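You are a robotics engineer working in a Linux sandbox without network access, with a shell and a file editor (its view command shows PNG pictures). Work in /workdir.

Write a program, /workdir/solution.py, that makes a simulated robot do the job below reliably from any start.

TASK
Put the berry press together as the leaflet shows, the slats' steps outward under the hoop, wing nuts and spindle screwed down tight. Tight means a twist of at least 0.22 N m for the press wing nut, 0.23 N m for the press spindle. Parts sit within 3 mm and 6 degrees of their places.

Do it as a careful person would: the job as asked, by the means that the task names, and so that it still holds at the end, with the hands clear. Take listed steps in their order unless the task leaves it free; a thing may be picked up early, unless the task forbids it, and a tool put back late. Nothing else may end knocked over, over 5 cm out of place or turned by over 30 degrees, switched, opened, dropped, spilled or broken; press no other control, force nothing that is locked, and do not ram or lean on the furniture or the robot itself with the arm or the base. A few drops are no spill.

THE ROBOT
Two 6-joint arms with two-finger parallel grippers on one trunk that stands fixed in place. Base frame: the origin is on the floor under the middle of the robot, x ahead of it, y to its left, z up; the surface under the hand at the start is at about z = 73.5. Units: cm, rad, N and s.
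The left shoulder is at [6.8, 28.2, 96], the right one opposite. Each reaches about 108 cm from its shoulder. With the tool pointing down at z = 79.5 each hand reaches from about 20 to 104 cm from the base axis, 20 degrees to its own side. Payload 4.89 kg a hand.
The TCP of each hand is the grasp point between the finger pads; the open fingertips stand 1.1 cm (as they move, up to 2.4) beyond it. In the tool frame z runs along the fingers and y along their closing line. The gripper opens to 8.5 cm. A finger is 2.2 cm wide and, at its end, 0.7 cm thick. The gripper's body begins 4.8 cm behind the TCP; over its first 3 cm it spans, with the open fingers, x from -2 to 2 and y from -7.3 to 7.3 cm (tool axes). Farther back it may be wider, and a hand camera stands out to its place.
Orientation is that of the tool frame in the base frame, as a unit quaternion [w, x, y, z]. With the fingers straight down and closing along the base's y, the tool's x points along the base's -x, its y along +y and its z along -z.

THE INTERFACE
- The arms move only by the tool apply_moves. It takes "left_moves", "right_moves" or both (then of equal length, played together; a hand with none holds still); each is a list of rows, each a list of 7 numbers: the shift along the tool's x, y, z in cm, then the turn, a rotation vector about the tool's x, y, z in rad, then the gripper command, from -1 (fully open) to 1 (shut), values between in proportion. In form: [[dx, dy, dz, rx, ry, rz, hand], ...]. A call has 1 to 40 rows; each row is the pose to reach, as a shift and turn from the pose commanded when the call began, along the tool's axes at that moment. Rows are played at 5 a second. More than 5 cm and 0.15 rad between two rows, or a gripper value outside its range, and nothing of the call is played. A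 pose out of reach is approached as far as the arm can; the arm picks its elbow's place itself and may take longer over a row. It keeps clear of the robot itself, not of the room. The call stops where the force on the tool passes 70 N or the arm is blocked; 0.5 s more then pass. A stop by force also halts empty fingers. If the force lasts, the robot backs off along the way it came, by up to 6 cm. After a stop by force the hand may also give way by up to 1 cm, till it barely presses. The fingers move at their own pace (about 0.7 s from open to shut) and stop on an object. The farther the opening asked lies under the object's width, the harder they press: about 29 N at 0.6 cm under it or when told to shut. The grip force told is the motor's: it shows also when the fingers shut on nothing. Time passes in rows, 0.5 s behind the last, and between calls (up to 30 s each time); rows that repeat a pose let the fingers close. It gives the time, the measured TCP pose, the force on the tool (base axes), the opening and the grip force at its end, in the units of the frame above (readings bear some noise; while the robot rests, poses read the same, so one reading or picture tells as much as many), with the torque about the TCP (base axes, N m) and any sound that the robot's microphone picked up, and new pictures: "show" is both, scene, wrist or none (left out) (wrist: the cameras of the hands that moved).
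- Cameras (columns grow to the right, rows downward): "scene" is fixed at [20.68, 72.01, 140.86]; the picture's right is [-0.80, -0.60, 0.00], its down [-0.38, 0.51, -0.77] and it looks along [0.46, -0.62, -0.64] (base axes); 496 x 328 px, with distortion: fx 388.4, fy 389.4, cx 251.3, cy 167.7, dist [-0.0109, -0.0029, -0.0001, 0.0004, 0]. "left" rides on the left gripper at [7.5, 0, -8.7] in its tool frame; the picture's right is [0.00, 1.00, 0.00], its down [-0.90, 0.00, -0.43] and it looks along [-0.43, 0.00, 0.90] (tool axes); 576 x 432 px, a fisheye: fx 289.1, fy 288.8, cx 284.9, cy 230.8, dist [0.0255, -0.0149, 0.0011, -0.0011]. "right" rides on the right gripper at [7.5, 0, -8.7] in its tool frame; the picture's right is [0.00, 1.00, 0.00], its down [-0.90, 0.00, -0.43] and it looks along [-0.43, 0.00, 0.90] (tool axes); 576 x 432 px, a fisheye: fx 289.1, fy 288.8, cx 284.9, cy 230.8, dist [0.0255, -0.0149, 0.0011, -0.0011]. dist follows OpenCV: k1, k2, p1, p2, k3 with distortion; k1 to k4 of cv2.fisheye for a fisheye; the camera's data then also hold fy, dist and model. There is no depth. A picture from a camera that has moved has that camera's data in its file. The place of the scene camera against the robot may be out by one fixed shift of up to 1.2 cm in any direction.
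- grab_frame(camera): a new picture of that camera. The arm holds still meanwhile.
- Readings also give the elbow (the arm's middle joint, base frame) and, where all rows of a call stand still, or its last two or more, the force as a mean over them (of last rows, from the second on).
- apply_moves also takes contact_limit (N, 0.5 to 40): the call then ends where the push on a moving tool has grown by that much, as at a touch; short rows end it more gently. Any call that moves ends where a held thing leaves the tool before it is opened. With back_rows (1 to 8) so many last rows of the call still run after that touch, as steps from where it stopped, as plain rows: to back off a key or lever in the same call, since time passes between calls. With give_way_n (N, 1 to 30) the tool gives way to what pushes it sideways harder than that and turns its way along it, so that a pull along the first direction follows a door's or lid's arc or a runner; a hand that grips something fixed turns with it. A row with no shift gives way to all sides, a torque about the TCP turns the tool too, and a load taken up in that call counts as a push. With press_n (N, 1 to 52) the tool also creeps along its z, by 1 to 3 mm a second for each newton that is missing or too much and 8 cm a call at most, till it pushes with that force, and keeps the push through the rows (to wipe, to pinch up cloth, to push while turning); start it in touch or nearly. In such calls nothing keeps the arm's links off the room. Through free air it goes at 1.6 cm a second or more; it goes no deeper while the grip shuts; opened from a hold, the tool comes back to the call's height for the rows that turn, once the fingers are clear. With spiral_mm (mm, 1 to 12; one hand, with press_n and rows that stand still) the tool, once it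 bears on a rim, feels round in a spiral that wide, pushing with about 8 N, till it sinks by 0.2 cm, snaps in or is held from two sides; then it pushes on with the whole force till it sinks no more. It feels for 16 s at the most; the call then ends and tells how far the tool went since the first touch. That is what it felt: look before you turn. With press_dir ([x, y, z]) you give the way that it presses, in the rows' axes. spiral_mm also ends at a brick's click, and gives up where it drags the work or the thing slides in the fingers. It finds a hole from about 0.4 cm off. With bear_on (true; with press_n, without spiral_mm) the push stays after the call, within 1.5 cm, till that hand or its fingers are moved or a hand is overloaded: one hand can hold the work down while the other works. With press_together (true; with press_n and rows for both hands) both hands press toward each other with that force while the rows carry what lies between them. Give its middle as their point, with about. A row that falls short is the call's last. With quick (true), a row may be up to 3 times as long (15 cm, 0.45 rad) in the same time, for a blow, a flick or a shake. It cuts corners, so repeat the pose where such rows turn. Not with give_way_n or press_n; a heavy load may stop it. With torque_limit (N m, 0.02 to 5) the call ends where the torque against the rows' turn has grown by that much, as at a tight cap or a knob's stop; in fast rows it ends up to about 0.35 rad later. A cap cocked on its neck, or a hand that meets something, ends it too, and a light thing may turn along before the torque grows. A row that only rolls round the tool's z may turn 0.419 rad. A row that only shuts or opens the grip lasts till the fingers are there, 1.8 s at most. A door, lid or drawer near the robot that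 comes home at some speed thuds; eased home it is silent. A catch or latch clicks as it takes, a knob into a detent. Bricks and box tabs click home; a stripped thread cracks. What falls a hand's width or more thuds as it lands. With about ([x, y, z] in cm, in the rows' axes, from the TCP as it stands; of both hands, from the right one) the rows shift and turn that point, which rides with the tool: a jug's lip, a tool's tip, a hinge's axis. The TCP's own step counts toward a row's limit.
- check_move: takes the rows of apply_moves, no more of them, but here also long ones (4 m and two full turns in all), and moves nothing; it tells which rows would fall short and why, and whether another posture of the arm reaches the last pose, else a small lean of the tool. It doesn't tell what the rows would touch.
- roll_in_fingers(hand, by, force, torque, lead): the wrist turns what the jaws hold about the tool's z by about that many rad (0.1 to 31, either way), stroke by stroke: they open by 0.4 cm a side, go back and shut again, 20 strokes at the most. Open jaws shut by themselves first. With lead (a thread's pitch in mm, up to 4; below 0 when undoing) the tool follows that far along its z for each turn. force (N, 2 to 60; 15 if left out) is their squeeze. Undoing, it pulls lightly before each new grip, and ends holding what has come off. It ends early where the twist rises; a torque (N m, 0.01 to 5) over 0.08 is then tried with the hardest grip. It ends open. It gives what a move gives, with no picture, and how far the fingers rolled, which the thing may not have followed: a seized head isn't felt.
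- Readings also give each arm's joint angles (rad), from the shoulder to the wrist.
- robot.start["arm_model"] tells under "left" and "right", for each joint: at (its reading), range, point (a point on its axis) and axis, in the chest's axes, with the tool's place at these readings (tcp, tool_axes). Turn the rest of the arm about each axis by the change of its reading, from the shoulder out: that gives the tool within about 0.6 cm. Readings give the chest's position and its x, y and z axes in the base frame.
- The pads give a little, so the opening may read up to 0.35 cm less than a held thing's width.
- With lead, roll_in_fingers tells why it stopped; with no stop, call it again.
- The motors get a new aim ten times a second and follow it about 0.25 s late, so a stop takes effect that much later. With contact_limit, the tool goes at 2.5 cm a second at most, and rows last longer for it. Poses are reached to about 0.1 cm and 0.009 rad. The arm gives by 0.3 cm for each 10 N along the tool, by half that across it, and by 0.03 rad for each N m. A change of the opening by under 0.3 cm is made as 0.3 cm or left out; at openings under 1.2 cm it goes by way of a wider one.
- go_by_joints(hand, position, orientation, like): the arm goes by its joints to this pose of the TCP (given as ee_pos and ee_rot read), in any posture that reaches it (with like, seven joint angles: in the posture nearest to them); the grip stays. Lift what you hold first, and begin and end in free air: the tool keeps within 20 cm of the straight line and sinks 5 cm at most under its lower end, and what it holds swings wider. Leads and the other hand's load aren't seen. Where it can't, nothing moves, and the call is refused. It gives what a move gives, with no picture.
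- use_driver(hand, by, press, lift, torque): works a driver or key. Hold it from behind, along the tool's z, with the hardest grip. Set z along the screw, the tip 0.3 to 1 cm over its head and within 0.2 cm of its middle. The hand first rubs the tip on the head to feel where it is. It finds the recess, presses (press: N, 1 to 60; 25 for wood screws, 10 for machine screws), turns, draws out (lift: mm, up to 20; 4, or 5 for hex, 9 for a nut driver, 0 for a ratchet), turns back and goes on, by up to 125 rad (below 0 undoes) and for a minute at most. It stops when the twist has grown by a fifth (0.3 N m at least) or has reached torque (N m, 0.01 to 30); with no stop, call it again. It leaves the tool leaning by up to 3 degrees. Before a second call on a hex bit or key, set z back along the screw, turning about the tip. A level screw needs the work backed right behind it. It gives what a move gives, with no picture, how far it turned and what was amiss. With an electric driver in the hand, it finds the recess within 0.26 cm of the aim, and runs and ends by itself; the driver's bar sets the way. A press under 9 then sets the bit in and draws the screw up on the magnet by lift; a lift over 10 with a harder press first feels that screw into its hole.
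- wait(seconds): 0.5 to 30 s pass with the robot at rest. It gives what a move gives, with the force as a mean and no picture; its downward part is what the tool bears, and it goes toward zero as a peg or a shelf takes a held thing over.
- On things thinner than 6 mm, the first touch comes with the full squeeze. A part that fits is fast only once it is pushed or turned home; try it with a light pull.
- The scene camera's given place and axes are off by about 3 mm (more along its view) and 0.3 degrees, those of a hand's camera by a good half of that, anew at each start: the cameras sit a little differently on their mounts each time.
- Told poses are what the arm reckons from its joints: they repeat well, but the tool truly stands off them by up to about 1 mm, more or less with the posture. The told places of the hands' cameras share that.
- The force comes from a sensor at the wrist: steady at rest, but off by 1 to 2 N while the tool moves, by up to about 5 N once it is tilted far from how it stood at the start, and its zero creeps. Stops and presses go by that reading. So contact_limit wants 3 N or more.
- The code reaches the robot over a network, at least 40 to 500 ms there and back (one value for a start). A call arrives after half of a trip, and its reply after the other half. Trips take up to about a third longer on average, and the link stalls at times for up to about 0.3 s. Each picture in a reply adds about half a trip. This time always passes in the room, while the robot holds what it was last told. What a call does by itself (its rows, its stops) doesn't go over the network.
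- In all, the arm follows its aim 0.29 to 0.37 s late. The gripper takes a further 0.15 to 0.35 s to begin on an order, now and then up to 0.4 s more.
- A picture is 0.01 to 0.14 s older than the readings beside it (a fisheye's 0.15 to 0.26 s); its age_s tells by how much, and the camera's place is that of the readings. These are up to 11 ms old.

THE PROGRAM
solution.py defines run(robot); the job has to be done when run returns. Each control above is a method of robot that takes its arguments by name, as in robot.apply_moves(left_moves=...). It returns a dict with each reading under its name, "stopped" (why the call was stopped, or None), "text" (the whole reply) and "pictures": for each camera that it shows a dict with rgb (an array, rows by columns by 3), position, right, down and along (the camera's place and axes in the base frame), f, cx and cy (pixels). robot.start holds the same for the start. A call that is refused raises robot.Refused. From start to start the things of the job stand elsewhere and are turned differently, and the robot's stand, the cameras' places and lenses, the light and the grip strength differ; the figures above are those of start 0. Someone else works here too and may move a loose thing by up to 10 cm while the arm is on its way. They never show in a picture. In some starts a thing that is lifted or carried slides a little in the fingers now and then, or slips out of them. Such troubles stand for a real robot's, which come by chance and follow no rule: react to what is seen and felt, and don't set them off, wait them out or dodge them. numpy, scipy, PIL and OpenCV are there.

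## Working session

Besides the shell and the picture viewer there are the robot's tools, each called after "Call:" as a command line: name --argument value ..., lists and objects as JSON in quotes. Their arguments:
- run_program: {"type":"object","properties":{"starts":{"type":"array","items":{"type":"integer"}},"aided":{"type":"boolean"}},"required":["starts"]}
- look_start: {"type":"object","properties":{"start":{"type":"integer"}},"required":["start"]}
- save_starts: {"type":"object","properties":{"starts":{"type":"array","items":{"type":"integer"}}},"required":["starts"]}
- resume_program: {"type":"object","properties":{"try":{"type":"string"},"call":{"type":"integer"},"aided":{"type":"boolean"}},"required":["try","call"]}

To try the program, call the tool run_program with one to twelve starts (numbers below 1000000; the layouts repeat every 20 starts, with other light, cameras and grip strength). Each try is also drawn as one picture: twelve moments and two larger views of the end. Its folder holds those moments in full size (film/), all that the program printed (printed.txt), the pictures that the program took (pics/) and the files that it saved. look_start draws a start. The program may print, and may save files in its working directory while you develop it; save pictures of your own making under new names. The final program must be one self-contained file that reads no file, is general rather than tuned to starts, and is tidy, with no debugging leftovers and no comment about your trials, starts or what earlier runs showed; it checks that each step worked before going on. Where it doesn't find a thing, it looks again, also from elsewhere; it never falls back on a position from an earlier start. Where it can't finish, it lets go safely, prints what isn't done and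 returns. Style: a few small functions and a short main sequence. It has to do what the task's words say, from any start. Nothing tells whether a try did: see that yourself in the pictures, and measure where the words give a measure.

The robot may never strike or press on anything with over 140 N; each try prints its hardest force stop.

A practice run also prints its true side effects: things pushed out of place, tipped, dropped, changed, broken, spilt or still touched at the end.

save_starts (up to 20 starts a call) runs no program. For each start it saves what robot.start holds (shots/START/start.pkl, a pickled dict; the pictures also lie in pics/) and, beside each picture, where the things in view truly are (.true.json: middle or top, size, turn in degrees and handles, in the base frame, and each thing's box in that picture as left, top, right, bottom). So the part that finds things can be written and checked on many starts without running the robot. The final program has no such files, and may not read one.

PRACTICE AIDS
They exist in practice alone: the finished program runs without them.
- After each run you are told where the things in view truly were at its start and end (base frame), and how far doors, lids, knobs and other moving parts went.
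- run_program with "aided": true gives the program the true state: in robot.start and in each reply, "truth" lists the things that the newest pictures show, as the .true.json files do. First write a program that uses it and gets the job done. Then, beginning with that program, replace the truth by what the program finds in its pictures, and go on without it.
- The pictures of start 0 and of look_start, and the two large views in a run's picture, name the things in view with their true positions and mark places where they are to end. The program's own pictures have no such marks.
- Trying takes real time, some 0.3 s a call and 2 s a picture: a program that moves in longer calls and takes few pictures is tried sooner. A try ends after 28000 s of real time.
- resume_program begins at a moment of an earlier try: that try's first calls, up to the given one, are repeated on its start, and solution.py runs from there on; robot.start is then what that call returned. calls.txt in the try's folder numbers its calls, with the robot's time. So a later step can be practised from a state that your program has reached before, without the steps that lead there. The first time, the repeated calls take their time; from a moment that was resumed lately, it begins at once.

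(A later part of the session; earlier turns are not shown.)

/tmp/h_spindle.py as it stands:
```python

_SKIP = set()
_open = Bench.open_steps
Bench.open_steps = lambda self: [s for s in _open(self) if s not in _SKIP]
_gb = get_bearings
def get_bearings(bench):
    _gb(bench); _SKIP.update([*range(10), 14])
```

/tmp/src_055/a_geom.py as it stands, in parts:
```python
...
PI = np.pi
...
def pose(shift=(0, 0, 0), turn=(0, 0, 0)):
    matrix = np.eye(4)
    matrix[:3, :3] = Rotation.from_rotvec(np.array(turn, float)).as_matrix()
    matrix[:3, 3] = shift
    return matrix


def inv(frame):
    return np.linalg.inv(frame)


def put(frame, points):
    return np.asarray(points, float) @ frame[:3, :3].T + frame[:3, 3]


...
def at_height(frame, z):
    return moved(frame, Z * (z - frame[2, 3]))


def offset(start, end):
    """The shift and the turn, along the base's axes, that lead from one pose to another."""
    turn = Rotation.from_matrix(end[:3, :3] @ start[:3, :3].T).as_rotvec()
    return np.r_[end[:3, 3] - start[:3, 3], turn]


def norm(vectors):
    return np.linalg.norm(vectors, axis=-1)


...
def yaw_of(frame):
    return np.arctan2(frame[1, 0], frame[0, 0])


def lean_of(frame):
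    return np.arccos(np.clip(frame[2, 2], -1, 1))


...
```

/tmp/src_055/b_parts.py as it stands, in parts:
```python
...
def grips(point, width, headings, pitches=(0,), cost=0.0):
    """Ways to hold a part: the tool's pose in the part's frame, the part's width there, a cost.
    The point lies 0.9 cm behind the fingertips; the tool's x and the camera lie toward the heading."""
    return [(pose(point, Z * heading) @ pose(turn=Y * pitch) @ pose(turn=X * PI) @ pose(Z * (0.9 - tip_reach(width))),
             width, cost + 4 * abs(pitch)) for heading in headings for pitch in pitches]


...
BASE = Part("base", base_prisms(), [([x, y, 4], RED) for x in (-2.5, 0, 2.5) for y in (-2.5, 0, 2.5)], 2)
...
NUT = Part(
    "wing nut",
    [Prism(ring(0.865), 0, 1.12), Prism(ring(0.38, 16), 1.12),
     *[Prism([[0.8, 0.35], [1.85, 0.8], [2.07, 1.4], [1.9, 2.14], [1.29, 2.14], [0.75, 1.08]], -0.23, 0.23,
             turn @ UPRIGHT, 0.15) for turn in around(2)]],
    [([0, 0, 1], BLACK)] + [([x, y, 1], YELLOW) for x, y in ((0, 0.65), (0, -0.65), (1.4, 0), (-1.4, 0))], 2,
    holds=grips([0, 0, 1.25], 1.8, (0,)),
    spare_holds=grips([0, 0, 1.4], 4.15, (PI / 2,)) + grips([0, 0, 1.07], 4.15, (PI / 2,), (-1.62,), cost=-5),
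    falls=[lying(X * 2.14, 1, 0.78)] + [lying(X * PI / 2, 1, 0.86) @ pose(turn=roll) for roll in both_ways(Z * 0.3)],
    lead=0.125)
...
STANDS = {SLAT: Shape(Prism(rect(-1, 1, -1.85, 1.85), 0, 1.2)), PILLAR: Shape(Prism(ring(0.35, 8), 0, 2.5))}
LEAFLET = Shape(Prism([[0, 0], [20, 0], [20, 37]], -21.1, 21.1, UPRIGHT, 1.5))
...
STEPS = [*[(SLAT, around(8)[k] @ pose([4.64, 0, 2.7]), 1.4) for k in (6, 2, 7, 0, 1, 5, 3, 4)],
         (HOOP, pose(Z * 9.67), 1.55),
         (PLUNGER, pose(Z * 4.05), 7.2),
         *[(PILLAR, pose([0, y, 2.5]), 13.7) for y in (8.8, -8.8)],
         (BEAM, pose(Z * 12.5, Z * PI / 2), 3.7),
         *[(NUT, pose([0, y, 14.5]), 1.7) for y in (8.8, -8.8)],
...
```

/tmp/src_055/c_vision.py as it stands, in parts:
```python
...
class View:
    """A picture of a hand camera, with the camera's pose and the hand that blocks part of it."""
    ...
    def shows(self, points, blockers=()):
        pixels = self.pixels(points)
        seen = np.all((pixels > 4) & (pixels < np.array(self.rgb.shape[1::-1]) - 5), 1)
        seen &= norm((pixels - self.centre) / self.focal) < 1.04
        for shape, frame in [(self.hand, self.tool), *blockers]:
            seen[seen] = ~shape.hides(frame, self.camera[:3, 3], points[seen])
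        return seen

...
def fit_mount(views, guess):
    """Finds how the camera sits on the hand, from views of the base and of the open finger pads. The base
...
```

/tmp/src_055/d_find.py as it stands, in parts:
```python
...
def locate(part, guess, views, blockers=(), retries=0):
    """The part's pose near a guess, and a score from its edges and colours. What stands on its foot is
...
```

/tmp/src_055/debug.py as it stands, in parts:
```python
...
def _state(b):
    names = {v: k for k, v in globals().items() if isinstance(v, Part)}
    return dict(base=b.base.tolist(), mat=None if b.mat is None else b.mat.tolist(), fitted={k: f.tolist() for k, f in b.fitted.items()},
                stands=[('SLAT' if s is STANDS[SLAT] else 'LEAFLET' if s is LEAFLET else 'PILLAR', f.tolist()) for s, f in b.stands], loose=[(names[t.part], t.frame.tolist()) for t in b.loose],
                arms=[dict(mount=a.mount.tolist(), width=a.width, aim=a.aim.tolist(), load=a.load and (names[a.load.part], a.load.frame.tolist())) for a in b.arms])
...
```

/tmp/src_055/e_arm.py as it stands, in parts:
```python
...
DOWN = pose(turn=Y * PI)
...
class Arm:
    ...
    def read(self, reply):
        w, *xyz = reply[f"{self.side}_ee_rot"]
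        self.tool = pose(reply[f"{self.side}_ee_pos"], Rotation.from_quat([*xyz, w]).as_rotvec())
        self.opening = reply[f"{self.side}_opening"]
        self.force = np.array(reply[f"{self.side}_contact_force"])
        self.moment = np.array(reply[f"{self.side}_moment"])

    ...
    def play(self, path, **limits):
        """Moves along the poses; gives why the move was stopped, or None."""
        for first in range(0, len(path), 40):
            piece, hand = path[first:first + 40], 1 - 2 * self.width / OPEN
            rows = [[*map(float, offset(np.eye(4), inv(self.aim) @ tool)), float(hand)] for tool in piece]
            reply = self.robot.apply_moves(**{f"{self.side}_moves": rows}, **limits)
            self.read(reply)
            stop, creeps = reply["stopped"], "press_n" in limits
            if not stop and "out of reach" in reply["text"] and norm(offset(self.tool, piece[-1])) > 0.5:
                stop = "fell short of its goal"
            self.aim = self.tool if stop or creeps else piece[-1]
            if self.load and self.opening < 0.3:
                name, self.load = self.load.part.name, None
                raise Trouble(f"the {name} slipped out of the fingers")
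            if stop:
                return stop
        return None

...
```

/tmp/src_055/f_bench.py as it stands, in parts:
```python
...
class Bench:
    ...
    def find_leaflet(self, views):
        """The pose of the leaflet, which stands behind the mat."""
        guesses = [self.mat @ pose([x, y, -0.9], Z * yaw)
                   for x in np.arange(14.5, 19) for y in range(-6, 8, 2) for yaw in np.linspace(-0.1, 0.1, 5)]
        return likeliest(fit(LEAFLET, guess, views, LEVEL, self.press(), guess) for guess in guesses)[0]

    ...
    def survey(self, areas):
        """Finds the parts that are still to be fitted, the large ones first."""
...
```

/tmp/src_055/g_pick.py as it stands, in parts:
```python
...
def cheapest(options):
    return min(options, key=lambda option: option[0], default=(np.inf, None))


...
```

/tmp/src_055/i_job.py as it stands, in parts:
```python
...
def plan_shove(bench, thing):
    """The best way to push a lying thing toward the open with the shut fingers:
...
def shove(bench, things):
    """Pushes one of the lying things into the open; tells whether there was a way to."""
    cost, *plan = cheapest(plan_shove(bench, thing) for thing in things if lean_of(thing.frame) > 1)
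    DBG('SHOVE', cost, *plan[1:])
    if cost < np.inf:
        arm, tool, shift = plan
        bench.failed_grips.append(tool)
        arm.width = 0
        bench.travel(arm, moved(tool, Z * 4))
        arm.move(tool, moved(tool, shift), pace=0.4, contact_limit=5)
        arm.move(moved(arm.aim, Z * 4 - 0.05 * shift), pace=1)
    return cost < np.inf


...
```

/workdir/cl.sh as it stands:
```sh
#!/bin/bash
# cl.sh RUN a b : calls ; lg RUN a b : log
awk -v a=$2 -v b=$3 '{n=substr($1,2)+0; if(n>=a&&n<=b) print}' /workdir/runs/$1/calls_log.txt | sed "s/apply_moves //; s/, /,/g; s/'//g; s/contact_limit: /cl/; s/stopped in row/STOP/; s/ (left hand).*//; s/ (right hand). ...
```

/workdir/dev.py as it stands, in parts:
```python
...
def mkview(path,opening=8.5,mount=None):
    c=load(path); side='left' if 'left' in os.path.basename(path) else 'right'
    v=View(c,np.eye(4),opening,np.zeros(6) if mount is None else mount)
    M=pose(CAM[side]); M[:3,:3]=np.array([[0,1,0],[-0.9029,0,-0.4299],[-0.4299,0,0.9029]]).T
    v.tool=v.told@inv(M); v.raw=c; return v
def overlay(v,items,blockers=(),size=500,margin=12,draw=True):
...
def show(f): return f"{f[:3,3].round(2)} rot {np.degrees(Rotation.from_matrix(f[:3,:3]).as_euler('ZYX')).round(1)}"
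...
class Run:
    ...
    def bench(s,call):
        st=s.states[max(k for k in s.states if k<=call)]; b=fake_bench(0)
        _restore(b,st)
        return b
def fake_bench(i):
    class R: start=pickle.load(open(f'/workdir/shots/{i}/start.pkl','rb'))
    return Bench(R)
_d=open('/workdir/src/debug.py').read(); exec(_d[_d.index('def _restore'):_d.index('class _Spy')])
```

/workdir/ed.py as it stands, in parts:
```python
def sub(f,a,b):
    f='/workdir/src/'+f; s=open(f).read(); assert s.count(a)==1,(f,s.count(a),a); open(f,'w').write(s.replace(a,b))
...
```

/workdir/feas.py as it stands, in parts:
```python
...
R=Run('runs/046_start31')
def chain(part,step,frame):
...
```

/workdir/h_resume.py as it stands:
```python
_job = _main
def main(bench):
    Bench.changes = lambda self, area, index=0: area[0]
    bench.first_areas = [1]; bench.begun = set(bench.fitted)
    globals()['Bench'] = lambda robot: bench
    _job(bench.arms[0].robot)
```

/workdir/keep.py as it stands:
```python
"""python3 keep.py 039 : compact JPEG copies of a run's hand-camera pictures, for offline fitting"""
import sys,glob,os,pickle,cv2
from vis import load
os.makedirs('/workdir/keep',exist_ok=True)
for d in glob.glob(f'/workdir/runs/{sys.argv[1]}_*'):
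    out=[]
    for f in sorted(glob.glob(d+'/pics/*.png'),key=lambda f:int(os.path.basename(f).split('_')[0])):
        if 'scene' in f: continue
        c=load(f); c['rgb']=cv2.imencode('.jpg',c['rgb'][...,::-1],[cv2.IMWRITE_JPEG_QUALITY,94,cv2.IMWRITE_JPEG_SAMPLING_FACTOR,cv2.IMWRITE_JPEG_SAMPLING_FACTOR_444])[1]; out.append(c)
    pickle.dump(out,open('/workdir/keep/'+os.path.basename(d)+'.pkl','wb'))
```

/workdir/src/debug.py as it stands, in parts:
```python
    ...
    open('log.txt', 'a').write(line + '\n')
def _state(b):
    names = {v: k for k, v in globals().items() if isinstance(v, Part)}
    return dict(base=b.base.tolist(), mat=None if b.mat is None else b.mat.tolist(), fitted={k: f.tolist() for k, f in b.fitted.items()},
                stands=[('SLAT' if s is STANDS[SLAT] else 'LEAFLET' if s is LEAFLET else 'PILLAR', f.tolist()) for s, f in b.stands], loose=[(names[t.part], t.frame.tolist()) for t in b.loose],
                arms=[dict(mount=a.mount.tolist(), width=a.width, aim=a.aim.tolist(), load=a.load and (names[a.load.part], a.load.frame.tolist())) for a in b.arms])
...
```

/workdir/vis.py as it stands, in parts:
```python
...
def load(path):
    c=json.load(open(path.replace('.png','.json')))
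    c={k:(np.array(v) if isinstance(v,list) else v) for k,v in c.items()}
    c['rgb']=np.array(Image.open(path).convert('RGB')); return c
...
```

```bash
cd /workdir && python3 keep.py 055; cat > /tmp/t.py <<'E'
exec(open('dev.py').read())
fs=sorted(glob.glob('runs/055_start69/pics/*.png'),key=lambda f:int(os.path.basename(f).split('_')[0]))
print([os.path.basename(f)[:-4] for f in fs[-75:]])
ims=[]
for f in fs[-9:]:
    v=mkview(f); fr=pose([56.1,-24.1,74.35],Z*np.radians(71))
    if v.shows(fr[None,:3,3]).all(): ims.append(overlay(v,[(NUT.shape,fr)],size=330,margin=40,draw=False))
cv2.imwrite('/tmp/o.png',np.hstack(ims[:5])[...,::-1])
E
python3 - < /tmp/t.py
```

```text
['507_right', '509_right', '518_right', '520_right', '522_right', '528_right', '530_right', '532_right', '610_right', '613_right', '615_right', '620_right', '625_right', '627_right', '629_right', '633_left', '635_left', '638_left', '642_right', '644_right', '646_right', '648_right', '650_right', '652_right', '656_left', '658_left', '660_left', '664_right', '667_right', '669_right', '671_right', '673_right', '675_right', '679_left', '681_left', '684_left', '688_right', '690_right', '692_right', '695_right', '697_right', '699_right', '703_left', '705_left', '707_left', '711_right', '713_right', '715_right', '717_right', '719_right', '721_right', '726_left', '728_left', '730_left', '734_right', '736_right', '738_right', '740_right', '742_right', '744_right', '748_left', '750_left', '752_left', '757_right', '759_right', '761_right', '763_right', '765_right', '767_right', '771_left', '773_left', '775_left', '779_right', '781_right', '783_right']
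```

View /tmp/o.png

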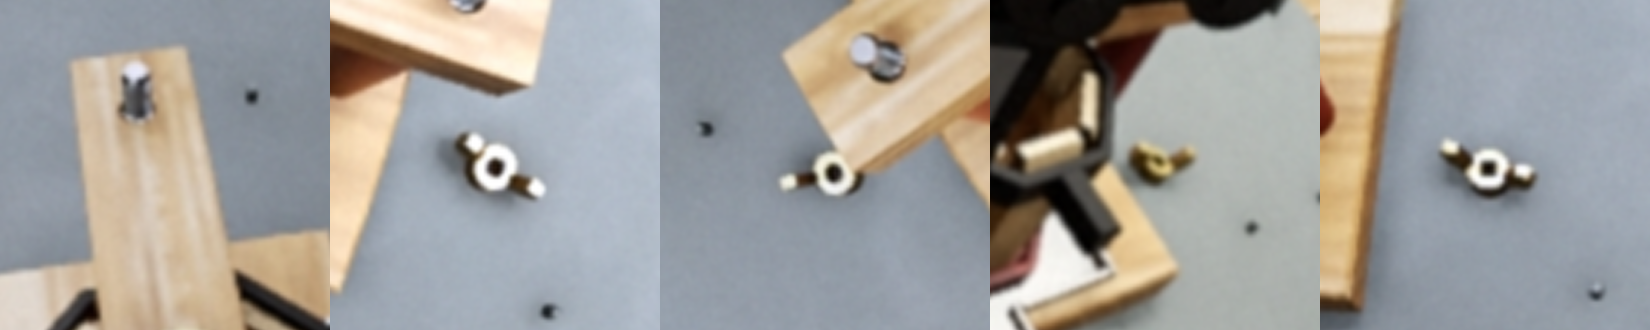

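```bash
cd /workdir && cat > /tmp/t.py <<'E'
exec(open('dev.py').read())
fs=sorted(glob.glob('runs/055_start66/pics/*.png'),key=lambda f:int(os.path.basename(f).split('_')[0]))
ims=[]
for f in fs[-30:-10]:
    c=load(f); im=cv2.resize(c['rgb'],None,fx=.55,fy=.55,interpolation=cv2.INTER_AREA).copy()
    cv2.putText(im,os.path.basename(f)[:-4],(5,15),0,.5,(0,255,0),1); ims.append(im)
cv2.imwrite('/tmp/o.png',np.vstack([np.hstack(ims[i:i+5]) for i in range(0,20,5)])[...,::-1])
E
python3 - < /tmp/t.py; ls *.py
```

```text
baseerr.py
build.py
dev.py
ed.py
feas.py
fin.py
h_fall.py
h_hoop.py
h_nut.py
h_nut2.py
h_resume.py
h_spindle.py
h_spiral.py
h_tight.py
held.py
heldset.py
hooptrk.py
keep.py
nutpos.py
nutsum.py
probes.py
resume.py
solution.py
sum.py
trk.py
truths.py
vis.py
```

View /tmp/o.png

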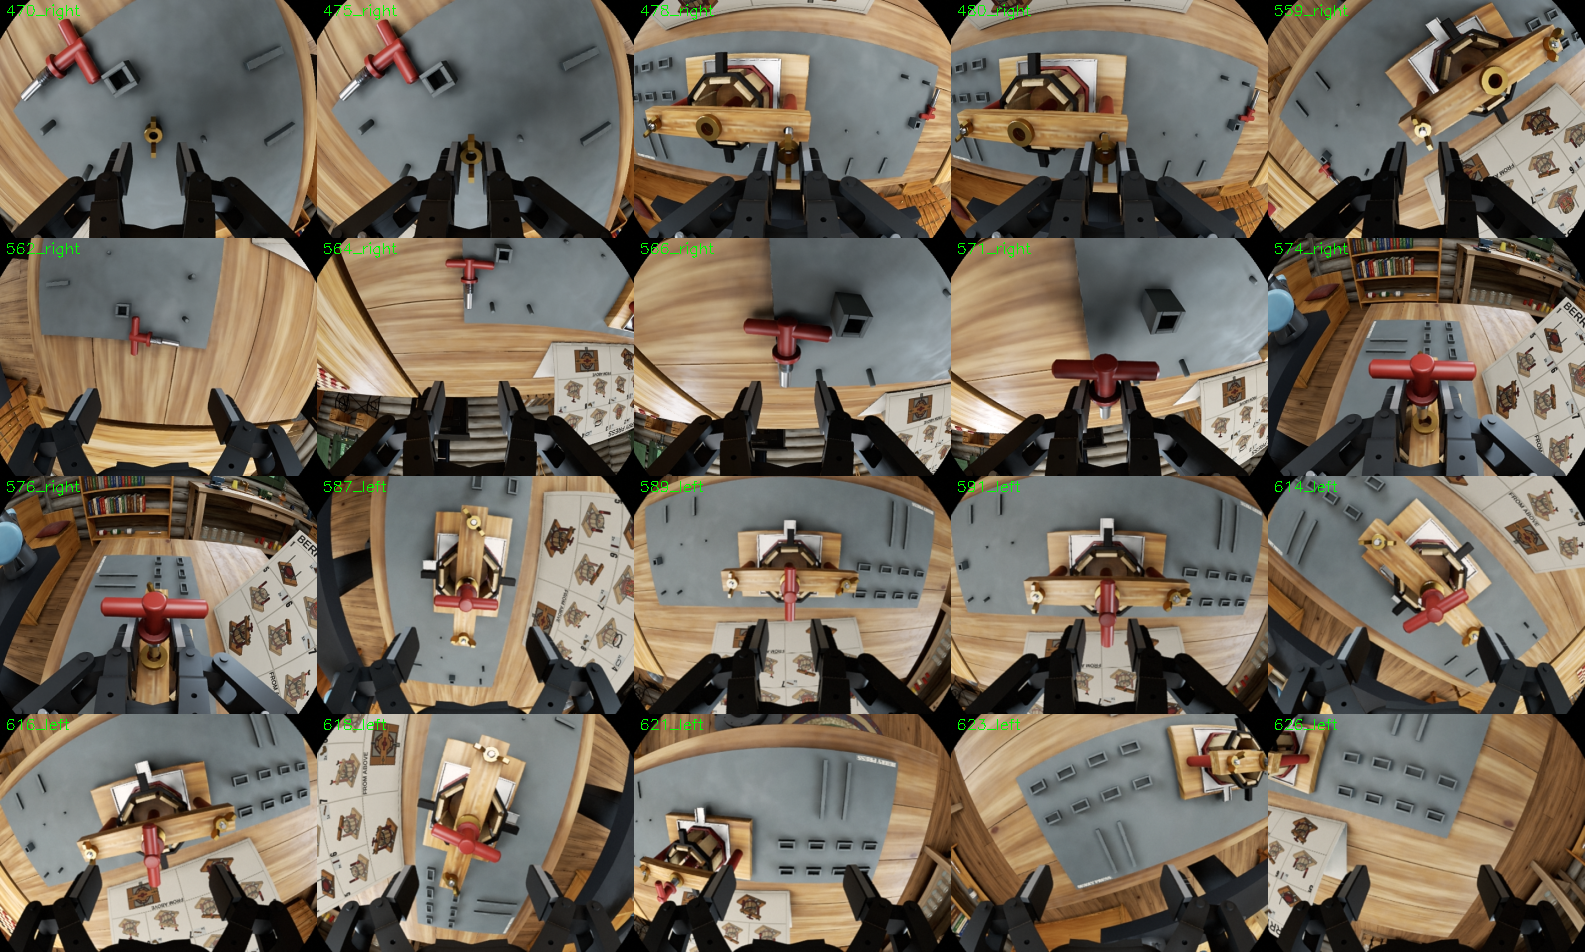

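```bash
cd /workdir && cat feas.py; cat h_spindle.py; grep -h -A12 "straighten" runs/054_start5[0-2]/log.txt | cut -c1-150 | head -50
```

```text
# offline: can every fall be recovered? follows the planner's chain of grips with ideal sensing
exec(open('heldset.py').read())
R=Run('runs/046_start31')
def chain(part,step,frame):
    b=R.bench(533); b.fitted={k:STEPS[k][1] for k in range(step)}; b.loose=[Thing(part,frame)]; out=[]
    for a in b.arms: a.load=None
    for n in range(5):
        try: (arm,thing,f,hold,width),direct=plan_fetch(b,part,STEPS[step][1])
        except Trouble as e: return ' '.join(out)+' X'+f"{[o for o in OUT if o[0]=='PLAN'][-1][2]:.0f}"+('s' if 'pushed' in str(e) else '')
        out.append(f"{[o for o in OUT if o[0]=='PLAN'][-1][2]:.0f}")
        if direct: return ' '.join(out)+' ok'
        load=Thing(part,inv(hand_on(b,part,f,hold,width))@f); b.loose=[]
        cost,target=best_target(b,arm,load,width,standing_places(b,part),b.bodies())
        if cost>30:
            other,flat=best_target(b,arm,load,width,lying_places(b,part,f),b.bodies())
            cost,target=cheapest([(cost,target),(other+30,flat)])
        if cost==np.inf: return ' '.join(out)+' NOROOM'
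        out[-1]+='L' if lean_of(target)>0.7 else 'S'
        b.loose=[Thing(part,target if lean_of(target)>0.7 else pose(target[:3,3],Z*yaw_of(target)))]
    return ' '.join(out)+' LOOP'
def shove(b,things): return cheapest(plan_shove(b,t) for t in things if lean_of(t.frame)>1)[0]<np.inf
def job(a):
    name,step,k,x,y=a; part=globals()[name]; b=R.bench(533)
    return f"{name} fall{k} at {x},{y}: "+' | '.join(chain(part,step,b.mat@pose([x,y,0],Z*(yaw+.2))@part.falls[k]) for yaw in np.arange(6)*PI/3)

_SKIP = set()
_open = Bench.open_steps
Bench.open_steps = lambda self: [s for s in _open(self) if s not in _SKIP]
_survey = Bench.survey
def _survey2(self, areas):
    first = STEPS[self.open_steps()[0]][0]; vain = self.vain_searches
    _SKIP.clear(); _survey(self, areas); _SKIP.update([*range(10), 14])
    self.vain_searches = 0 if any(t.part is first for t in self.loose) else vain + 1
Bench.survey = _survey2
c526 v119 straighten [0.04 0.03 -2.14]d[-0. -0.3 -0.]
c528 v119 lowered [-0.04 -0.06 2.13]d[-0.2 0.3 0.6] [-0.1 -0.6 0.6] [0.1 -0.08 -0.01]
c529 v119 stroke 2.11 2.11 [-1. 0.3 4.5] [0.13 0. 0.07] 1.60
c535 v119 stroke 1.81 1.69 [0.3 -2.2 2.7] [0.08 -0.04 0.07] 1.60
c540 v119 stroke 1.51 1.58 [-0.2 -0.4 2.4] [0.14 -0.05 0.06] 1.60
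c545 v119 stroke 1.21 1.30 [1.6 -0.4 2.8] [0.11 0.02 0.06] 1.60
c550 v119 stroke 0.91 1.00 [0.1 -0.4 2.4] [0.11 -0.04 0.06] 1.60
c555 v119 stroke 0.61 0.68 [0.7 0.2 3.] [0.07 0.01 0.06] 1.60
c560 v119 stroke 0.31 0.39 [-0.4 -0.2 3.1] [0.12 -0.05 0.06] 1.60
c565 v119 stroke 0.10 0.08 [0.5 0.3 3.2] [0.04 -0.02 0.07] 1.60
c570 v119 TEXT ['stopped in row 19 (left hand): the torque grew by the amount asked; the commanded pose is now the measured one']
c571 v119 twist 0.09 -0.94 1.57
c572 v119 twist 0.13 -0.99 1.57
--
c530 v121 straighten [0.05 0.05 -2.13]d[-0.2 0.3 -0.]
c532 v121 lowered [-0.1 -0.04 2.11]d[0.1 0.1 -0.2] [1.2 -0.5 0.] [0.12 0.12 0.05]
c533 v121 stroke 1.99 1.99 [-0.1 -3.9 0.6] [0.09 0.12 0.09] 1.60
c539 v121 stroke 1.69 1.62 [-7.2 -3.4 1.8] [-0.07 0.25 0.07] 1.60
c544 v121 stroke 1.39 1.44 [0.9 1.1 0.1] [0.08 0.09 0.06] 1.60
c549 v121 stroke 1.09 1.17 [-1.1 1.2 1.6] [0.03 0.06 0.09] 1.60
c554 v121 stroke 0.79 0.85 [0.2 -0.3 3.2] [0.06 0.21 0.07] 1.60
c559 v121 stroke 0.49 0.60 [1.3 2.4 3.1] [0. 0.09 0.08] 1.60
c564 v121 stroke 0.19 0.27 [-0.7 -0.8 3.4] [0.05 0.04 0.09] 1.60
c569 v121 stroke 0.10 -0.02 [0. -0.2 2.5] [0.13 0.09 0.08] 1.60
c574 v121 TEXT ['stopped in row 10 (left hand): the torque grew by the amount asked; the commanded pose is now the measured one']
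c575 v121 twist 0.17 0.31 1.56
c576 v121 twist 0.21 0.26 1.56
--
c570 v132 straighten [0.09 -0.17 -2.11]d[-1.2 -0.3 -0.]
c572 v132 lowered [-0.08 0.11 2.13]d[0.2 0.3 -0.1] [-0.3 -0.3 0.9] [0.04 -0.01 0.02]
c573 v132 stroke 2.09 2.09 [-1.4 -0.4 3.7] [0.04 -0.07 0.06] 1.61
c579 v132 stroke 1.79 1.64 [-3.2 -0.8 -0.2] [0.03 0.14 0.07] 1.61
c584 v132 stroke 1.49 1.52 [0.3 4.3 1.4] [0.04 -0.07 0.07] 1.61
c589 v132 stroke 1.19 1.24 [-0.6 3.2 2.9] [0.08 -0.02 0.06] 1.61
c594 v132 stroke 0.89 0.97 [-0.7 -0.6 3.5] [0.08 -0.07 0.06] 1.61
c599 v132 stroke 0.59 0.67 [-0.1 0.9 2.4] [0.04 -0.11 0.06] 1.61
c604 v132 stroke 0.29 0.35 [0.3 0.1 2.5] [0.04 -0.01 0.04] 1.61
c609 v132 stroke 0.10 0.07 [0.5 -0.4 3.7] [0.04 -0.03 0.06] 1.61
c614 v132 TEXT ['stopped in row 17 (left hand): the torque grew by the amount asked; the commanded pose is now the measured one']
c615 v132 twist 0.16 -0.72 1.56
c616 v132 twist 0.20 -0.78 1.56
```

```bash
cd /workdir && ./cl.sh 054_start51 529 550 | cut -c1-175; ./cl.sh 054_start52 570 585 | cut -c1-175; for d in runs/05[24]_*; do grep -A5 straighten $d/log.txt | grep stroke | head -3 | awk '{printf "%s %s %s%s %s %s | ", $4,$5,"",$6,$7,$8}'; echo; done
```

```text
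c529 t1220.1 left n6 {cl6} p[72.33,-3.73,95.74] q0.047 f[0.0,-0.4,0.4] m[0.05,0.0,0.03] o3.4 g0.1 
c530 t1221.9 left n3 {} p[72.37,-3.63,95.74] q0.047 f[1.3,2.1,0.6] m[0.15,0.04,0.03] o1.6 g34.0 
c531 t1223.0 left n2 {} p[72.38,-3.63,95.74] q0.047 f[-1.5,1.9,0.8] m[0.1,0.11,0.05] o1.6 g34.0 
c532 t1224.2 left n13 {cl4} p[72.38,-3.63,95.74] q0.047 f[1.2,-0.5,0.0] m[0.12,0.12,0.05] o1.6 g33.9 STOP 2
c533 t1227.3 left n12 {press_n: 4,torque_limit: 0.15} p[72.38,-3.59,95.62] q-1.566 f[-1.6,-2.0,1.4] m[0.09,0.12,0.09] o1.6 g34.2 
c534 t1229.5 left n3 {} p[72.46,-3.5,95.5] q-1.567 f[0.9,0.0,0.3] m[0.0,0.13,0.03] o8.07 g0.1 
c535 t1230.4 left n1 {} p[72.46,-3.51,95.5] q-1.567 f[1.2,0.1,0.0] m[-0.01,0.18,0.03] o8.07 g0.1 
c536 t1232.8 left n8 {} p[72.55,-3.5,95.49] q1.576 f[0.8,-1.1,0.2] m[0.14,0.12,0.03] o8.07 g0.1 
c537 t1234.2 left n3 {} p[72.55,-3.5,95.5] q1.571 f[1.1,-0.9,0.4] m[0.11,0.16,0.03] o8.07 g0.0 
c538 t1236.3 left n3 {} p[72.48,-3.46,95.5] q1.571 f[-1.7,1.2,0.0] m[0.15,0.15,0.0] o1.6 g33.9 
c539 t1239.4 left n8 {torque_limit: 0.12} p[72.35,-3.77,95.25] q-1.573 f[-6.1,-4.3,2.2] m[-0.07,0.25,0.07] o1.6 g33.4 
c540 t1242.0 left n3 {} p[72.35,-3.76,95.26] q-1.576 f[0.7,0.0,0.2] m[0.03,0.12,0.02] o8.07 g0.1 
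c541 t1243.0 left n1 {} p[72.4,-3.68,95.36] q-1.578 f[0.5,-0.2,0.1] m[0.03,0.09,0.0] o8.07 g0.1 
c542 t1245.3 left n8 {} p[72.39,-3.72,95.4] q1.574 f[-0.2,-1.5,0.3] m[0.19,0.01,0.02] o8.07 g0.0 
c543 t1247.6 left n3 {} p[72.38,-3.64,95.32] q1.571 f[-0.3,-0.4,0.7] m[0.15,0.13,0.01] o1.6 g34.0 
c544 t1250.8 left n8 {torque_limit: 0.12} p[72.4,-3.6,95.07] q-1.571 f[0.7,-0.4,0.4] m[0.08,0.09,0.06] o1.6 g33.9 
c545 t1252.9 left n3 {} p[72.41,-3.6,95.08] q-1.571 f[1.0,-0.7,0.5] m[0.11,0.15,0.01] o8.04 g0.0 
c546 t1253.9 left n1 {} p[72.4,-3.6,95.08] q-1.571 f[0.8,-0.7,0.4] m[0.11,0.12,0.01] o8.04 g0.0 
c547 t1256.3 left n8 {} p[72.39,-3.65,95.11] q1.571 f[0.9,-1.0,0.7] m[0.15,0.14,0.03] o8.04 g0.0 
c548 t1258.7 left n3 {} p[72.38,-3.65,95.06] q1.571 f[0.1,-0.4,0.8] m[0.11,0.14,0.04] o1.6 g33.9 
c549 t1261.0 left n8 {torque_limit: 0.12} p[72.4,-3.57,94.8] q-1.569 f[-0.2,0.2,2.3] m[0.03,0.06,0.09] o1.6 g34.1 
c550 t1263.2 left n3 {} p[72.38,-3.57,94.76] q-1.571 f[0.9,-0.3,-0.1] m[0.03,0.15,0.03] o8.07 g0.1 
c570 t1359.9 left n3 {} p[57.37,1.6,95.8] q-1.028 f[-1.1,0.2,0.7] m[0.0,-0.03,0.01] o1.61 g28.3 
c571 t1361.1 left n2 {} p[57.37,1.63,95.8] q-1.033 f[-2.8,-0.6,1.1] m[0.08,0.08,0.03] o1.61 g28.2 
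c572 t1362.2 left n13 {cl4} p[57.37,1.63,95.8] q-1.033 f[-0.3,-0.3,0.9] m[0.04,-0.01,0.02] o1.61 g28.3 STOP 2
c573 t1363.9 left n4 {press_n: 4,torque_limit: 0.15} p[57.4,1.62,95.76] q-1.566 f[-4.2,-1.0,4.8] m[0.04,-0.07,0.06] o1.61 g29.0 
c574 t1366.7 left n3 {} p[57.4,1.63,95.76] q-1.566 f[-0.5,-0.1,0.5] m[0.02,-0.05,0.01] o8.03 g0.1 
c575 t1367.6 left n1 {} p[57.52,1.6,95.57] q-1.567 f[-0.7,-0.1,0.6] m[0.03,-0.1,0.0] o8.03 g0.0 
c576 t1370.0 left n8 {} p[57.5,1.6,95.56] q1.574 f[-0.4,-0.2,0.8] m[0.02,-0.05,0.01] o8.03 g0.1 
c577 t1371.3 left n3 {} p[57.51,1.61,95.57] q1.571 f[-0.3,-0.4,0.6] m[0.06,-0.03,0.01] o8.03 g0.0 
c578 t1373.7 left n3 {} p[57.39,1.66,95.56] q1.571 f[-3.9,1.9,1.0] m[0.05,0.01,0.01] o1.61 g29.4 
c579 t1376.4 left n8 {torque_limit: 0.12} p[57.33,1.49,95.31] q-1.571 f[-3.5,-1.2,0.4] m[0.03,0.14,0.07] o1.61 g29.0 
c580 t1378.6 left n3 {} p[57.45,1.56,95.31] q-1.569 f[-0.2,-0.2,0.7] m[0.03,-0.02,0.0] o8.09 g0.1 
c581 t1379.5 left n1 {} p[57.35,1.53,95.44] q-1.567 f[-0.4,0.1,0.1] m[-0.01,-0.06,0.01] o8.09 g0.0 
c582 t1381.9 left n8 {} p[57.37,1.53,95.43] q1.578 f[-0.2,-0.2,0.2] m[0.02,-0.01,0.0] o8.09 g0.1 
c583 t1384.0 left n3 {} p[57.34,1.54,95.47] q1.574 f[-1.4,0.4,0.7] m[0.04,-0.01,0.01] o1.61 g28.3 
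c584 t1386.4 left n8 {torque_limit: 0.12} p[57.38,1.61,95.19] q-1.573 f[0.1,4.1,1.6] m[0.04,-0.07,0.07] o1.61 g29.3 
c585 t1389.0 left n3 {} p[57.39,1.61,95.2] q-1.576 f[-0.7,0.1,0.0] m[-0.02,-0.09,0.03] o8.11 g0.1 
2.15 2.15 [-3. 2.9 0.5] | 1.85 1.92 [-1.8 11. 0.7] | 1.55 1.65 [2. 2.9 3.3] | 

2.19 2.19 [0. -0.9 3.4] | 1.89 1.80 [-0.2 3.1 2.3] | 1.59 1.64 [0.1 0.8 2.3] | 
2.13 2.13 [-4.6 1.4 2.4] | 1.83 1.68 [-4. 8.2 0.7] | 1.53 1.60 [3.5 0.8 1.7] | 
2.05 2.05 [-1.8 -6.3 2.3] | 1.75 1.57 [1.6 -10.4 1.8] | 1.45 1.40 [-0.4 0.7 1.9] | 
2.13 2.13 [-2.8 1.1 1.3] | 1.83 1.72 [-7. 8.2 1.] | 1.53 1.59 [1.1 -0.8 3.6] | 

2.18 2.18 [-1.3 -0.1 4.1] | 1.88 1.79 [-4.5 -2.5 2.6] | 1.58 1.68 [2.9 1.4 2.4] | 
1.91 1.91 [-4.1 1.1 4.8] | 1.61 1.43 [-6.4 1.3 1.9] | 1.31 1.37 [0.1 -2.5 2.5] | 
1.82 1.82 [2.1 0.7 2.9] | 1.52 1.36 [-0.7 7.4 2.5] | 1.22 1.20 [0.9 -4.6 2.5] | 
2.24 2.24 [1.8 -4.1 3.3] | 1.94 1.79 [1. -7.4 -0.2] | 1.64 1.69 [-2.4 -0.6 1.5] | 
2.10 2.10 [-1.2 0.3 1.4] | 1.80 1.66 [4.6 9.6 1.3] | 1.50 1.58 [3.2 -2.9 1.5] | 
2.04 2.04 [-0.8 -4. 2.2] | 1.74 1.74 [0.7 -12.9 3.6] | 1.44 1.43 [-1.9 1.8 2.1] | 
2.11 2.11 [-1. 0.3 4.5] | 1.81 1.69 [0.3 -2.2 2.7] | 1.51 1.58 [-0.2 -0.4 2.4] | 
1.99 1.99 [-0.1 -3.9 0.6] | 1.69 1.62 [-7.2 -3.4 1.8] | 1.39 1.44 [0.9 1.1 0.1] | 
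2.09 2.09 [-1.4 -0.4 3.7] | 1.79 1.64 [-3.2 -0.8 -0.2] | 1.49 1.52 [0.3 4.3 1.4] | 
1.96 1.96 [0.8 1.3 2.8] | 1.66 1.51 [0.6 -3.2 -0.5] | 1.36 1.36 [-0.2 -0.3 1.7] | 
1.96 1.96 [-0.1 0. 1.5] | 1.66 1.58 [-4.8 4.7 0.2] | 1.36 1.42 [0.7 3.8 2.8] | 
1.90 1.90 [-4.3 -1. 1.8] | 1.60 1.55 [-6.9 1.9 2.7] | 1.30 1.37 [-3.1 1.8 3.] | 
2.21 2.21 [-0.4 -0.1 5.8] | 1.91 1.59 [-4.1 4.1 2.2] | 1.61 1.60 [-0.1 3.5 2.8] | 
2.13 2.13 [-2.8 3.4 3.6] | 1.83 1.64 [-2.6 2.4 2.3] | 1.53 1.56 [0.1 0.6 2.4] | 
2.09 2.09 [0.8 3.5 1.4] | 1.79 1.77 [1.6 11.5 0.7] | 1.49 1.49 [3. -0.8 0.3] | 
2.05 2.05 [-0.4 -0.5 3.2] | 1.75 1.53 [-0.5 0.1 1.9] | 1.45 1.45 [0.4 0.7 0.4] | 
2.03 2.03 [-1.7 0.5 4.1] | 1.73 1.65 [-5.3 4.5 3.] | 1.43 1.41 [0.3 -0.6 0.4] | 
```

```bash
cd /workdir && python3 - <<'E'
exec(open('/workdir/ed.py').read())
sub('e_arm.py','''            stop, creeps = reply["stopped"], "press_n" in limits
            if not stop and "out of reach" in reply["text"] and norm(offset(self.tool, piece[-1])) > 0.5:
                stop = "fell short of its goal"
            self.aim = self.tool if stop or creeps else piece[-1]
''','''            stop, goal = reply["stopped"], piece[-1]
            if not stop and "out of reach" in reply["text"] and norm(offset(self.tool, goal)) > 0.5:
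                stop = "fell short of its goal"
            self.aim = self.tool if stop else at_height(goal, self.tool[2, 3]) if "press_n" in limits else goal
''')
E
cat heldset.py | head -20; cat > /tmp/t.py <<'E'
exec(open('feas.py').read())
import multiprocessing as mp
def job2(a):
    name,step,x,y,z=a; part=globals()[name]; b=R.bench(533); t=time.time()
    return f"{name} up at {x},{y},{z}: "+' | '.join(chain(part,step,b.mat@pose([x,y,z],Z*(yaw+.2))) for yaw in (np.arange(4)*PI/4 if part.turns<3 else [0]))+f"  {time.time()-t:.0f}s"
J=[('NUT',14,x,y,0) for x,y in ((-1.5,-16.3),(0,-14),(-5,-14),(5,-14),(0,-19),(-10,-9),(-11,-4),(10,-9))]+[('NUT',14,x,y,2.5) for x,y in ((-5,-9),(5,-9))]
J+=[('PLUNGER',9,x,y,0) for x,y in ((0,-15.5),(5,-15.5),(12,-8),(-12,-8))]+[('PILLAR',11,x,y,0) for x,y in ((0,-13),(9,-9),(-9,-5))]
with mp.get_context('fork').Pool(2) as p:
    for r in p.imap(job2,J): print(r,flush=True)
E
OMP_NUM_THREADS=1 timeout 500 python3 - < /tmp/t.py
```

```text
exec(open('dev.py').read())
import re
from multiprocessing import Pool
cv2.setNumThreads(1)
OUT=[]
def DBG(*a): OUT.append(a)
def cases(name,runs=('039','040','046'),first=True):
    out=[]
    for d in sorted(sum([glob.glob(f'runs/{r}_*') for r in runs],[])):
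        if not os.path.exists('keep/'+d[5:]+'.pkl'): continue
        L=[l for l in open(d+'/log.txt').read().splitlines() if 'TEXT' not in l]
        for k,l in enumerate(L):
            m=re.match(r'c(\d+) v(\d+) held '+name,l)
            if m and (not first or 'gripped' in L[k-1]): out.append((d,int(m[1]),int(m[2])))
    return out
_R={}
def setup(case):
    d,c,i=case
    if d not in _R: _R.clear(); _R[d]=Run(d)
    R=_R[d]; b=R.bench(c-1); a=[a for a in b.arms if a.side==R.views[i]['side']][0]
NUT up at -1.5,-16.3,0:  X111 |  X88 |  X105 |  X83  7s
NUT up at 0,-14,0:  X171 |  X118 |  X166 |  X123  9s
NUT up at -5,-14,0: 41S 1 ok |  X147 | 36 ok |  X142  11s
NUT up at 5,-14,0: 27 ok |  X153 |  X79 |  X164  6s
NUT up at 0,-19,0: 2 ok | 1 ok | 1 ok | 1 ok  0s
NUT up at -10,-9,0: 1 ok | 55 ok | 7S 1 ok | 7 ok  6s
NUT up at -11,-4,0: 35 ok | 60 ok | 41S 1 ok | 69S 1 ok  13s
NUT up at 10,-9,0:  X132 | 54S 1 ok | 68 ok | 8 ok  8s
NUT up at -5,-9,2.5:  X158 |  X191 |  X164 |  X155  9s
NUT up at 5,-9,2.5:  X149 |  X164 |  X158 |  X158  9s
PLUNGER up at 0,-15.5,0: -0 ok  0s
PLUNGER up at 5,-15.5,0: -0 ok  0s
PLUNGER up at 12,-8,0: -0 ok  0s
PLUNGER up at -12,-8,0: -0 ok  1s
PILLAR up at 0,-13,0: -0 ok  0s
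PILLAR up at 9,-9,0: -0 ok  0s
PILLAR up at -9,-5,0: -0 ok  1s
```

```bash
cd /workdir && python3 - <<'E'
exec(open('/workdir/ed.py').read())
sub('b_parts.py','''    spare_holds=grips([0, 0, 1.4], 4.15, (PI / 2,)) + grips([0, 0, 1.07], 4.15, (PI / 2,), (-1.62,), cost=-5),
''','''    spare_holds=grips([0, 0, 1.4], 4.15, (PI / 2,), (0, 0.4, 0.8)) + grips([0, 0, 1.1], 1.8, (0,), (0.4, 0.8))
    + grips([0, 0, 1.07], 4.15, (PI / 2,), (-1.62,), cost=-5),
''')
E
sed -i 's/^J+=.*//' /tmp/t.py; OMP_NUM_THREADS=1 timeout 500 python3 - < /tmp/t.py
```

```text
NUT up at -1.5,-16.3,0: 9S 1 ok | 10S 1 ok | 10S 1 ok | 9S 1 ok  15s
NUT up at 0,-14,0: 9S 1 ok | 12S 1 ok | 9S 1 ok | 26S 1 ok  22s
NUT up at -5,-14,0: 9S 1 ok | 12S 1 ok | 9S 1 ok | 39S 1 ok  22s
NUT up at 5,-14,0: 9S 1 ok | 11S 1 ok | 9S 1 ok | 25S 1 ok  20s
NUT up at 0,-19,0: 2 ok | 1 ok | 1 ok | 1 ok  1s
NUT up at -10,-9,0: 1 ok | 55 ok | 7S 1 ok | 7 ok  8s
NUT up at -11,-4,0: 9S 1 ok | 11S 1 ok | 9S 1 ok | 15S 1 ok  22s
NUT up at 10,-9,0:  X132 | 54S 1 ok | 68 ok | 8 ok  13s
NUT up at -5,-9,2.5: 11S 1 ok | 31S 1 ok | 9S 1 ok | 17S 1 ok  22s
NUT up at 5,-9,2.5: 46S 1 ok | 11S 1 ok |  X140 | 12S 1 ok  21s
```

```bash
cd /workdir && cat > /tmp/t.py <<'E'
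import glob,re
for d in sorted(glob.glob('runs/0[3-5]*')):
    try: L=open(d+'/log.txt').read().splitlines()
    except: continue
    for k,l in enumerate(L):
        m=re.search(r'TROUBLE the (.*) slipped out',l)
        if m:
            prev=[x for x in L[:k] if 'TEXT' not in x]
            nxt=[x for x in L[k+1:] if ' at '+m[1] in x or 'TROUBLE' in x][:1]
            pl=[x for x in L[k+1:] if 'PLAN' in x][:1]
            print(d[5:],m[1],'after',prev[-1].split()[2] if prev else '', re.sub(r'^c\d+ v\d+ (at '+m[1]+')?','',nxt[0])[:60] if nxt else None, ' '.join(pl[0].split()[3:7])[:25] if pl else '')
E
python3 /tmp/t.py
```

```text
036_start7 slat after held  [-2.49 23.84 1.18]r[-177.8 82.4 -92.] 0.54 slat 33.83 False left
036_start7 slat after gripped  [-10.04 -14.07 0.53]r[-151. 86.2 76.7] 0.73 slat 14.40 False right
036_start7 beam after held TROUBLE the wing nut slipped out of the fingers beam -0.05 True left
036_start7 wing nut after held TROUBLE row 1 steps farther than a row can; nothing moved wing nut 1.45 True
036_start9 slat after gripped  [-0.19 17.96 -0.]r[176.4 0.2 -0.] 0.41 slat 0.46 True left
036_start9 beam after gripped TROUBLE the beam does not go all the way down beam -0.31 True right
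037_start10 spindle after set  [1.78 -49.88 0.52]r[124. -8.7 90.6] 0.53 spindle 16.23 False right
037_start16 slat after held  [10.02 19.03 2.97]r[-11.5 70.5 161.5] 0.66 slat 0.52 True left
037_start17 slat after held  [7.11 2.53 3.93]r[-0.8 -60.5 -158.6] 0.72 slat 0.40 True left
037_start23 slat after held TROUBLE the slat does not go all the way down slat 0.34 True left
038_start10 pillar after held  [-1.64 -20.65 1.16]r[-64.3 89.1 156.] 0.86 pillar 6.70 True right
038_start15 pillar after held TROUBLE the fingers missed the spindle pillar 0.60 True right
038_start22 beam after gripped None beam -0.28 True left
039_start17 wing nut after held None wing nut 1.63 True
040_start10 slat after held  [8.76 33.44 2.48]r[4.3 73.9 153.2] 0.77 slat 0.34 True left
040_start12 slat after set TROUBLE the hoop does not sit in its place slat 0.47 True left
040_start15 slat after held  [7.96 19.53 2.34]r[-34.7 75.1 -174.8] 0.69 slat 0.51 True left
040_start15 hoop after gripped None hoop 0.59 True left
040_start16 slat after held  [-0.04 14.68 0.51]r[-98. 85.2 80.5] 0.64 slat 59.68 False right
040_start7 slat after held  [1.52 31.68 2.81]r[4.4 69.6 -138.9] 0.71 slat 0.40 True left
041_start7 slat after gripped TROUBLE the hoop does not sit in its place slat 0.47 True left
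046_start24 wing nut after gripped TROUBLE the wing nut slipped out of the fingers wing nut 1.53 True
046_start24 wing nut after held None wing nut 1.52 True
046_start25 wing nut after held TROUBLE the fingers missed the wing nut wing nut 2.00 True
046_start29 slat after held  [-9.58 -4.42 0.44]r[-79.9 -87.3 75.5] 0.67 slat 0.40 True left
046_start29 slat after set  [-12.66 -6.5 0.85]r[86.6 59.8 32.9] 0.66 slat 35.23 False right
046_start29 slat after set  [-14.99 7.07 0.57]r[104.7 87. -121.9] 0.71 slat 15.63 False left
046_start30 slat after held  [8.8 24.73 2.51]r[16.8 74.2 169.2] 0.66 slat 0.37 True left
046_start31 hoop after held TROUBLE the wing nut slipped out of the fingers hoop 0.63 True right
046_start31 wing nut after held TROUBLE the fingers missed the wing nut wing nut 1.55 True
046_start35 slat after held  [10.03 19.2 3.09]r[4.5 69.4 -176.2] 0.72 slat 0.51 True left
046_start35 spindle after set None spindle 17.31 False right
052_start38 slat after miss TROUBLE the slat does not sit in its place slat -0.05 True left
052_start38 slat after set  [-16.8 11.91 1.37]r[-163.3 88.4 74.7] 0.82 slat 0.29 True right
052_start40 pillar after held None pillar -0.17 True right
052_start41 spindle after set TROUBLE the hoop does not sit in its place hoop 1.88 True right
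052_start43 slat after held  [1.89 25.88 2.69]r[-5.5 72.3 -166.] 0.69 slat -0.04 True left
052_start45 wing nut after held TROUBLE the wing nut slipped out of the fingers wing nut 1.11 True
052_start45 wing nut after held TROUBLE the wing nut is not where it was wing nut 1.10 True
054_start53 pillar after gripped TROUBLE the beam does not come up well pillar -0.27 True right
054_start53 beam after gripped TROUBLE the fingers missed the wing nut beam -0.27 True right
054_start55 spindle after gripped TROUBLE the spindle slipped out of the fingers spindle 18.71 False right
054_start55 spindle after set None spindle 16.75 False right
054_start58 wing nut after held None wing nut 0.71 True
```

Call:
save_starts --starts '[69,66]'

```text
shots/69: start.pkl, pics/000_scene.true.json, pics/000_right.true.json, pics/000_left.true.json
shots/66: start.pkl, pics/000_scene.true.json, pics/000_right.true.json, pics/000_left.true.json
```

```bash
cd /workdir && python3 - <<'E'
exec(open('/workdir/ed.py').read())
sub('i_job.py','''    """Pushes one of the lying things into the open; tells whether there was a way to."""
    cost, *plan = cheapest(plan_shove(bench, thing) for thing in things if lean_of(thing.frame) > 1)
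''','''    """Pushes one of the things that can't topple into the open; tells whether there was a way to."""
    cost, *plan = cheapest(plan_shove(bench, thing) for thing in things if thing.part is NUT or lean_of(thing.frame) > 1)
''')
E
cat > recon.py <<'E'
# state of an unaided (final build) try, from its pictures
exec(open('dev.py').read())
def recon(d,n,xy,yaw):
    st=pickle.load(open(f'shots/{n}/start.pkl','rb')); b=fake_bench(n)
    fs=[f for f in sorted(glob.glob(d+'/pics/*.png'),key=lambda f:int(os.path.basename(f).split('_')[0])) if 'scene' not in f][4:]
    def mk(f,a):
        M=inv(a.tool)@View(st['pictures'][a.side],a.tool,8.5,a.mount).told
        v=View(load(f),np.eye(4),8.5,a.mount); v.tool=v.told@inv(M); return v
    b.base=pose([*xy,74.35],Z*np.radians(yaw))
    for k,a in enumerate(b.arms):
        assert all(a.side in f for f in fs[4*k:4*k+4])
        views=[mk(f,a) for f in fs[4*k:4*k+4]]
        frame,score=fit_mount(views,locate(BASE,b.base,views,retries=2)[0]); b.base=pose(frame[:3,3],Z*yaw_of(frame)); print(show(frame),score,a.mount)
    b.mat=b.base
    a=[a for a in b.arms if a.side in fs[8]][0]
    areas=[([mk(f,a) for f in fs[8:11]],b.mat[:3,3],(20,20))]+[([mk(f,a) for f in fs[11+3*k:14+3*k]],put(b.mat,[-4.5,s*28,0]),(30,38)) for k,(a,s) in enumerate(zip(b.arms,(1,-1)))]
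    b.first_areas=areas; b.survey(areas)
    b.stands=[(STANDS[t.part],t.frame) for t in b.loose if t.part in STANDS]+[(LEAFLET,b.find_leaflet(areas[0][0]))]
    return b
exec(_d[_d.index('def _state'):_d.index('def _restore')])
E
cat > /tmp/t.py <<'E'
exec(open('recon.py').read())
DBG=lambda *a:None
b=recon('runs/055_start69',69,(57.8,-7.8),-1)
b.fitted={k:STEPS[k][1] for k in range(14)}; b.fitted[13]=b.fitted[13]@pose(turn=Z*np.radians(-9)); b.loose=[]
for a in b.arms: a.aim=pose(a.shoulder*[1,1.4,1]+[35,0,10])@DOWN
pickle.dump(dict(states={726:_state(b)},views=[]),open('runs/055_start69/dbg.pkl','wb'))
E
python3 - < /tmp/t.py && python3 resume.py 055_start69 726 h_resume.py
```

```text
[57.82 -7.81 74.2 ] rot [-0.9 -0.1 -0. ] 0.630393532323316 [ 0.152 -0.158  0.156 -0.     0.001  0.001]
[57.85 -7.74 74.25] rot [-0.2 -0.1  0.2] 0.6393728542538633 [ 0.16   0.162  0.203  0.002 -0.    -0.   ]
1567 lines
```

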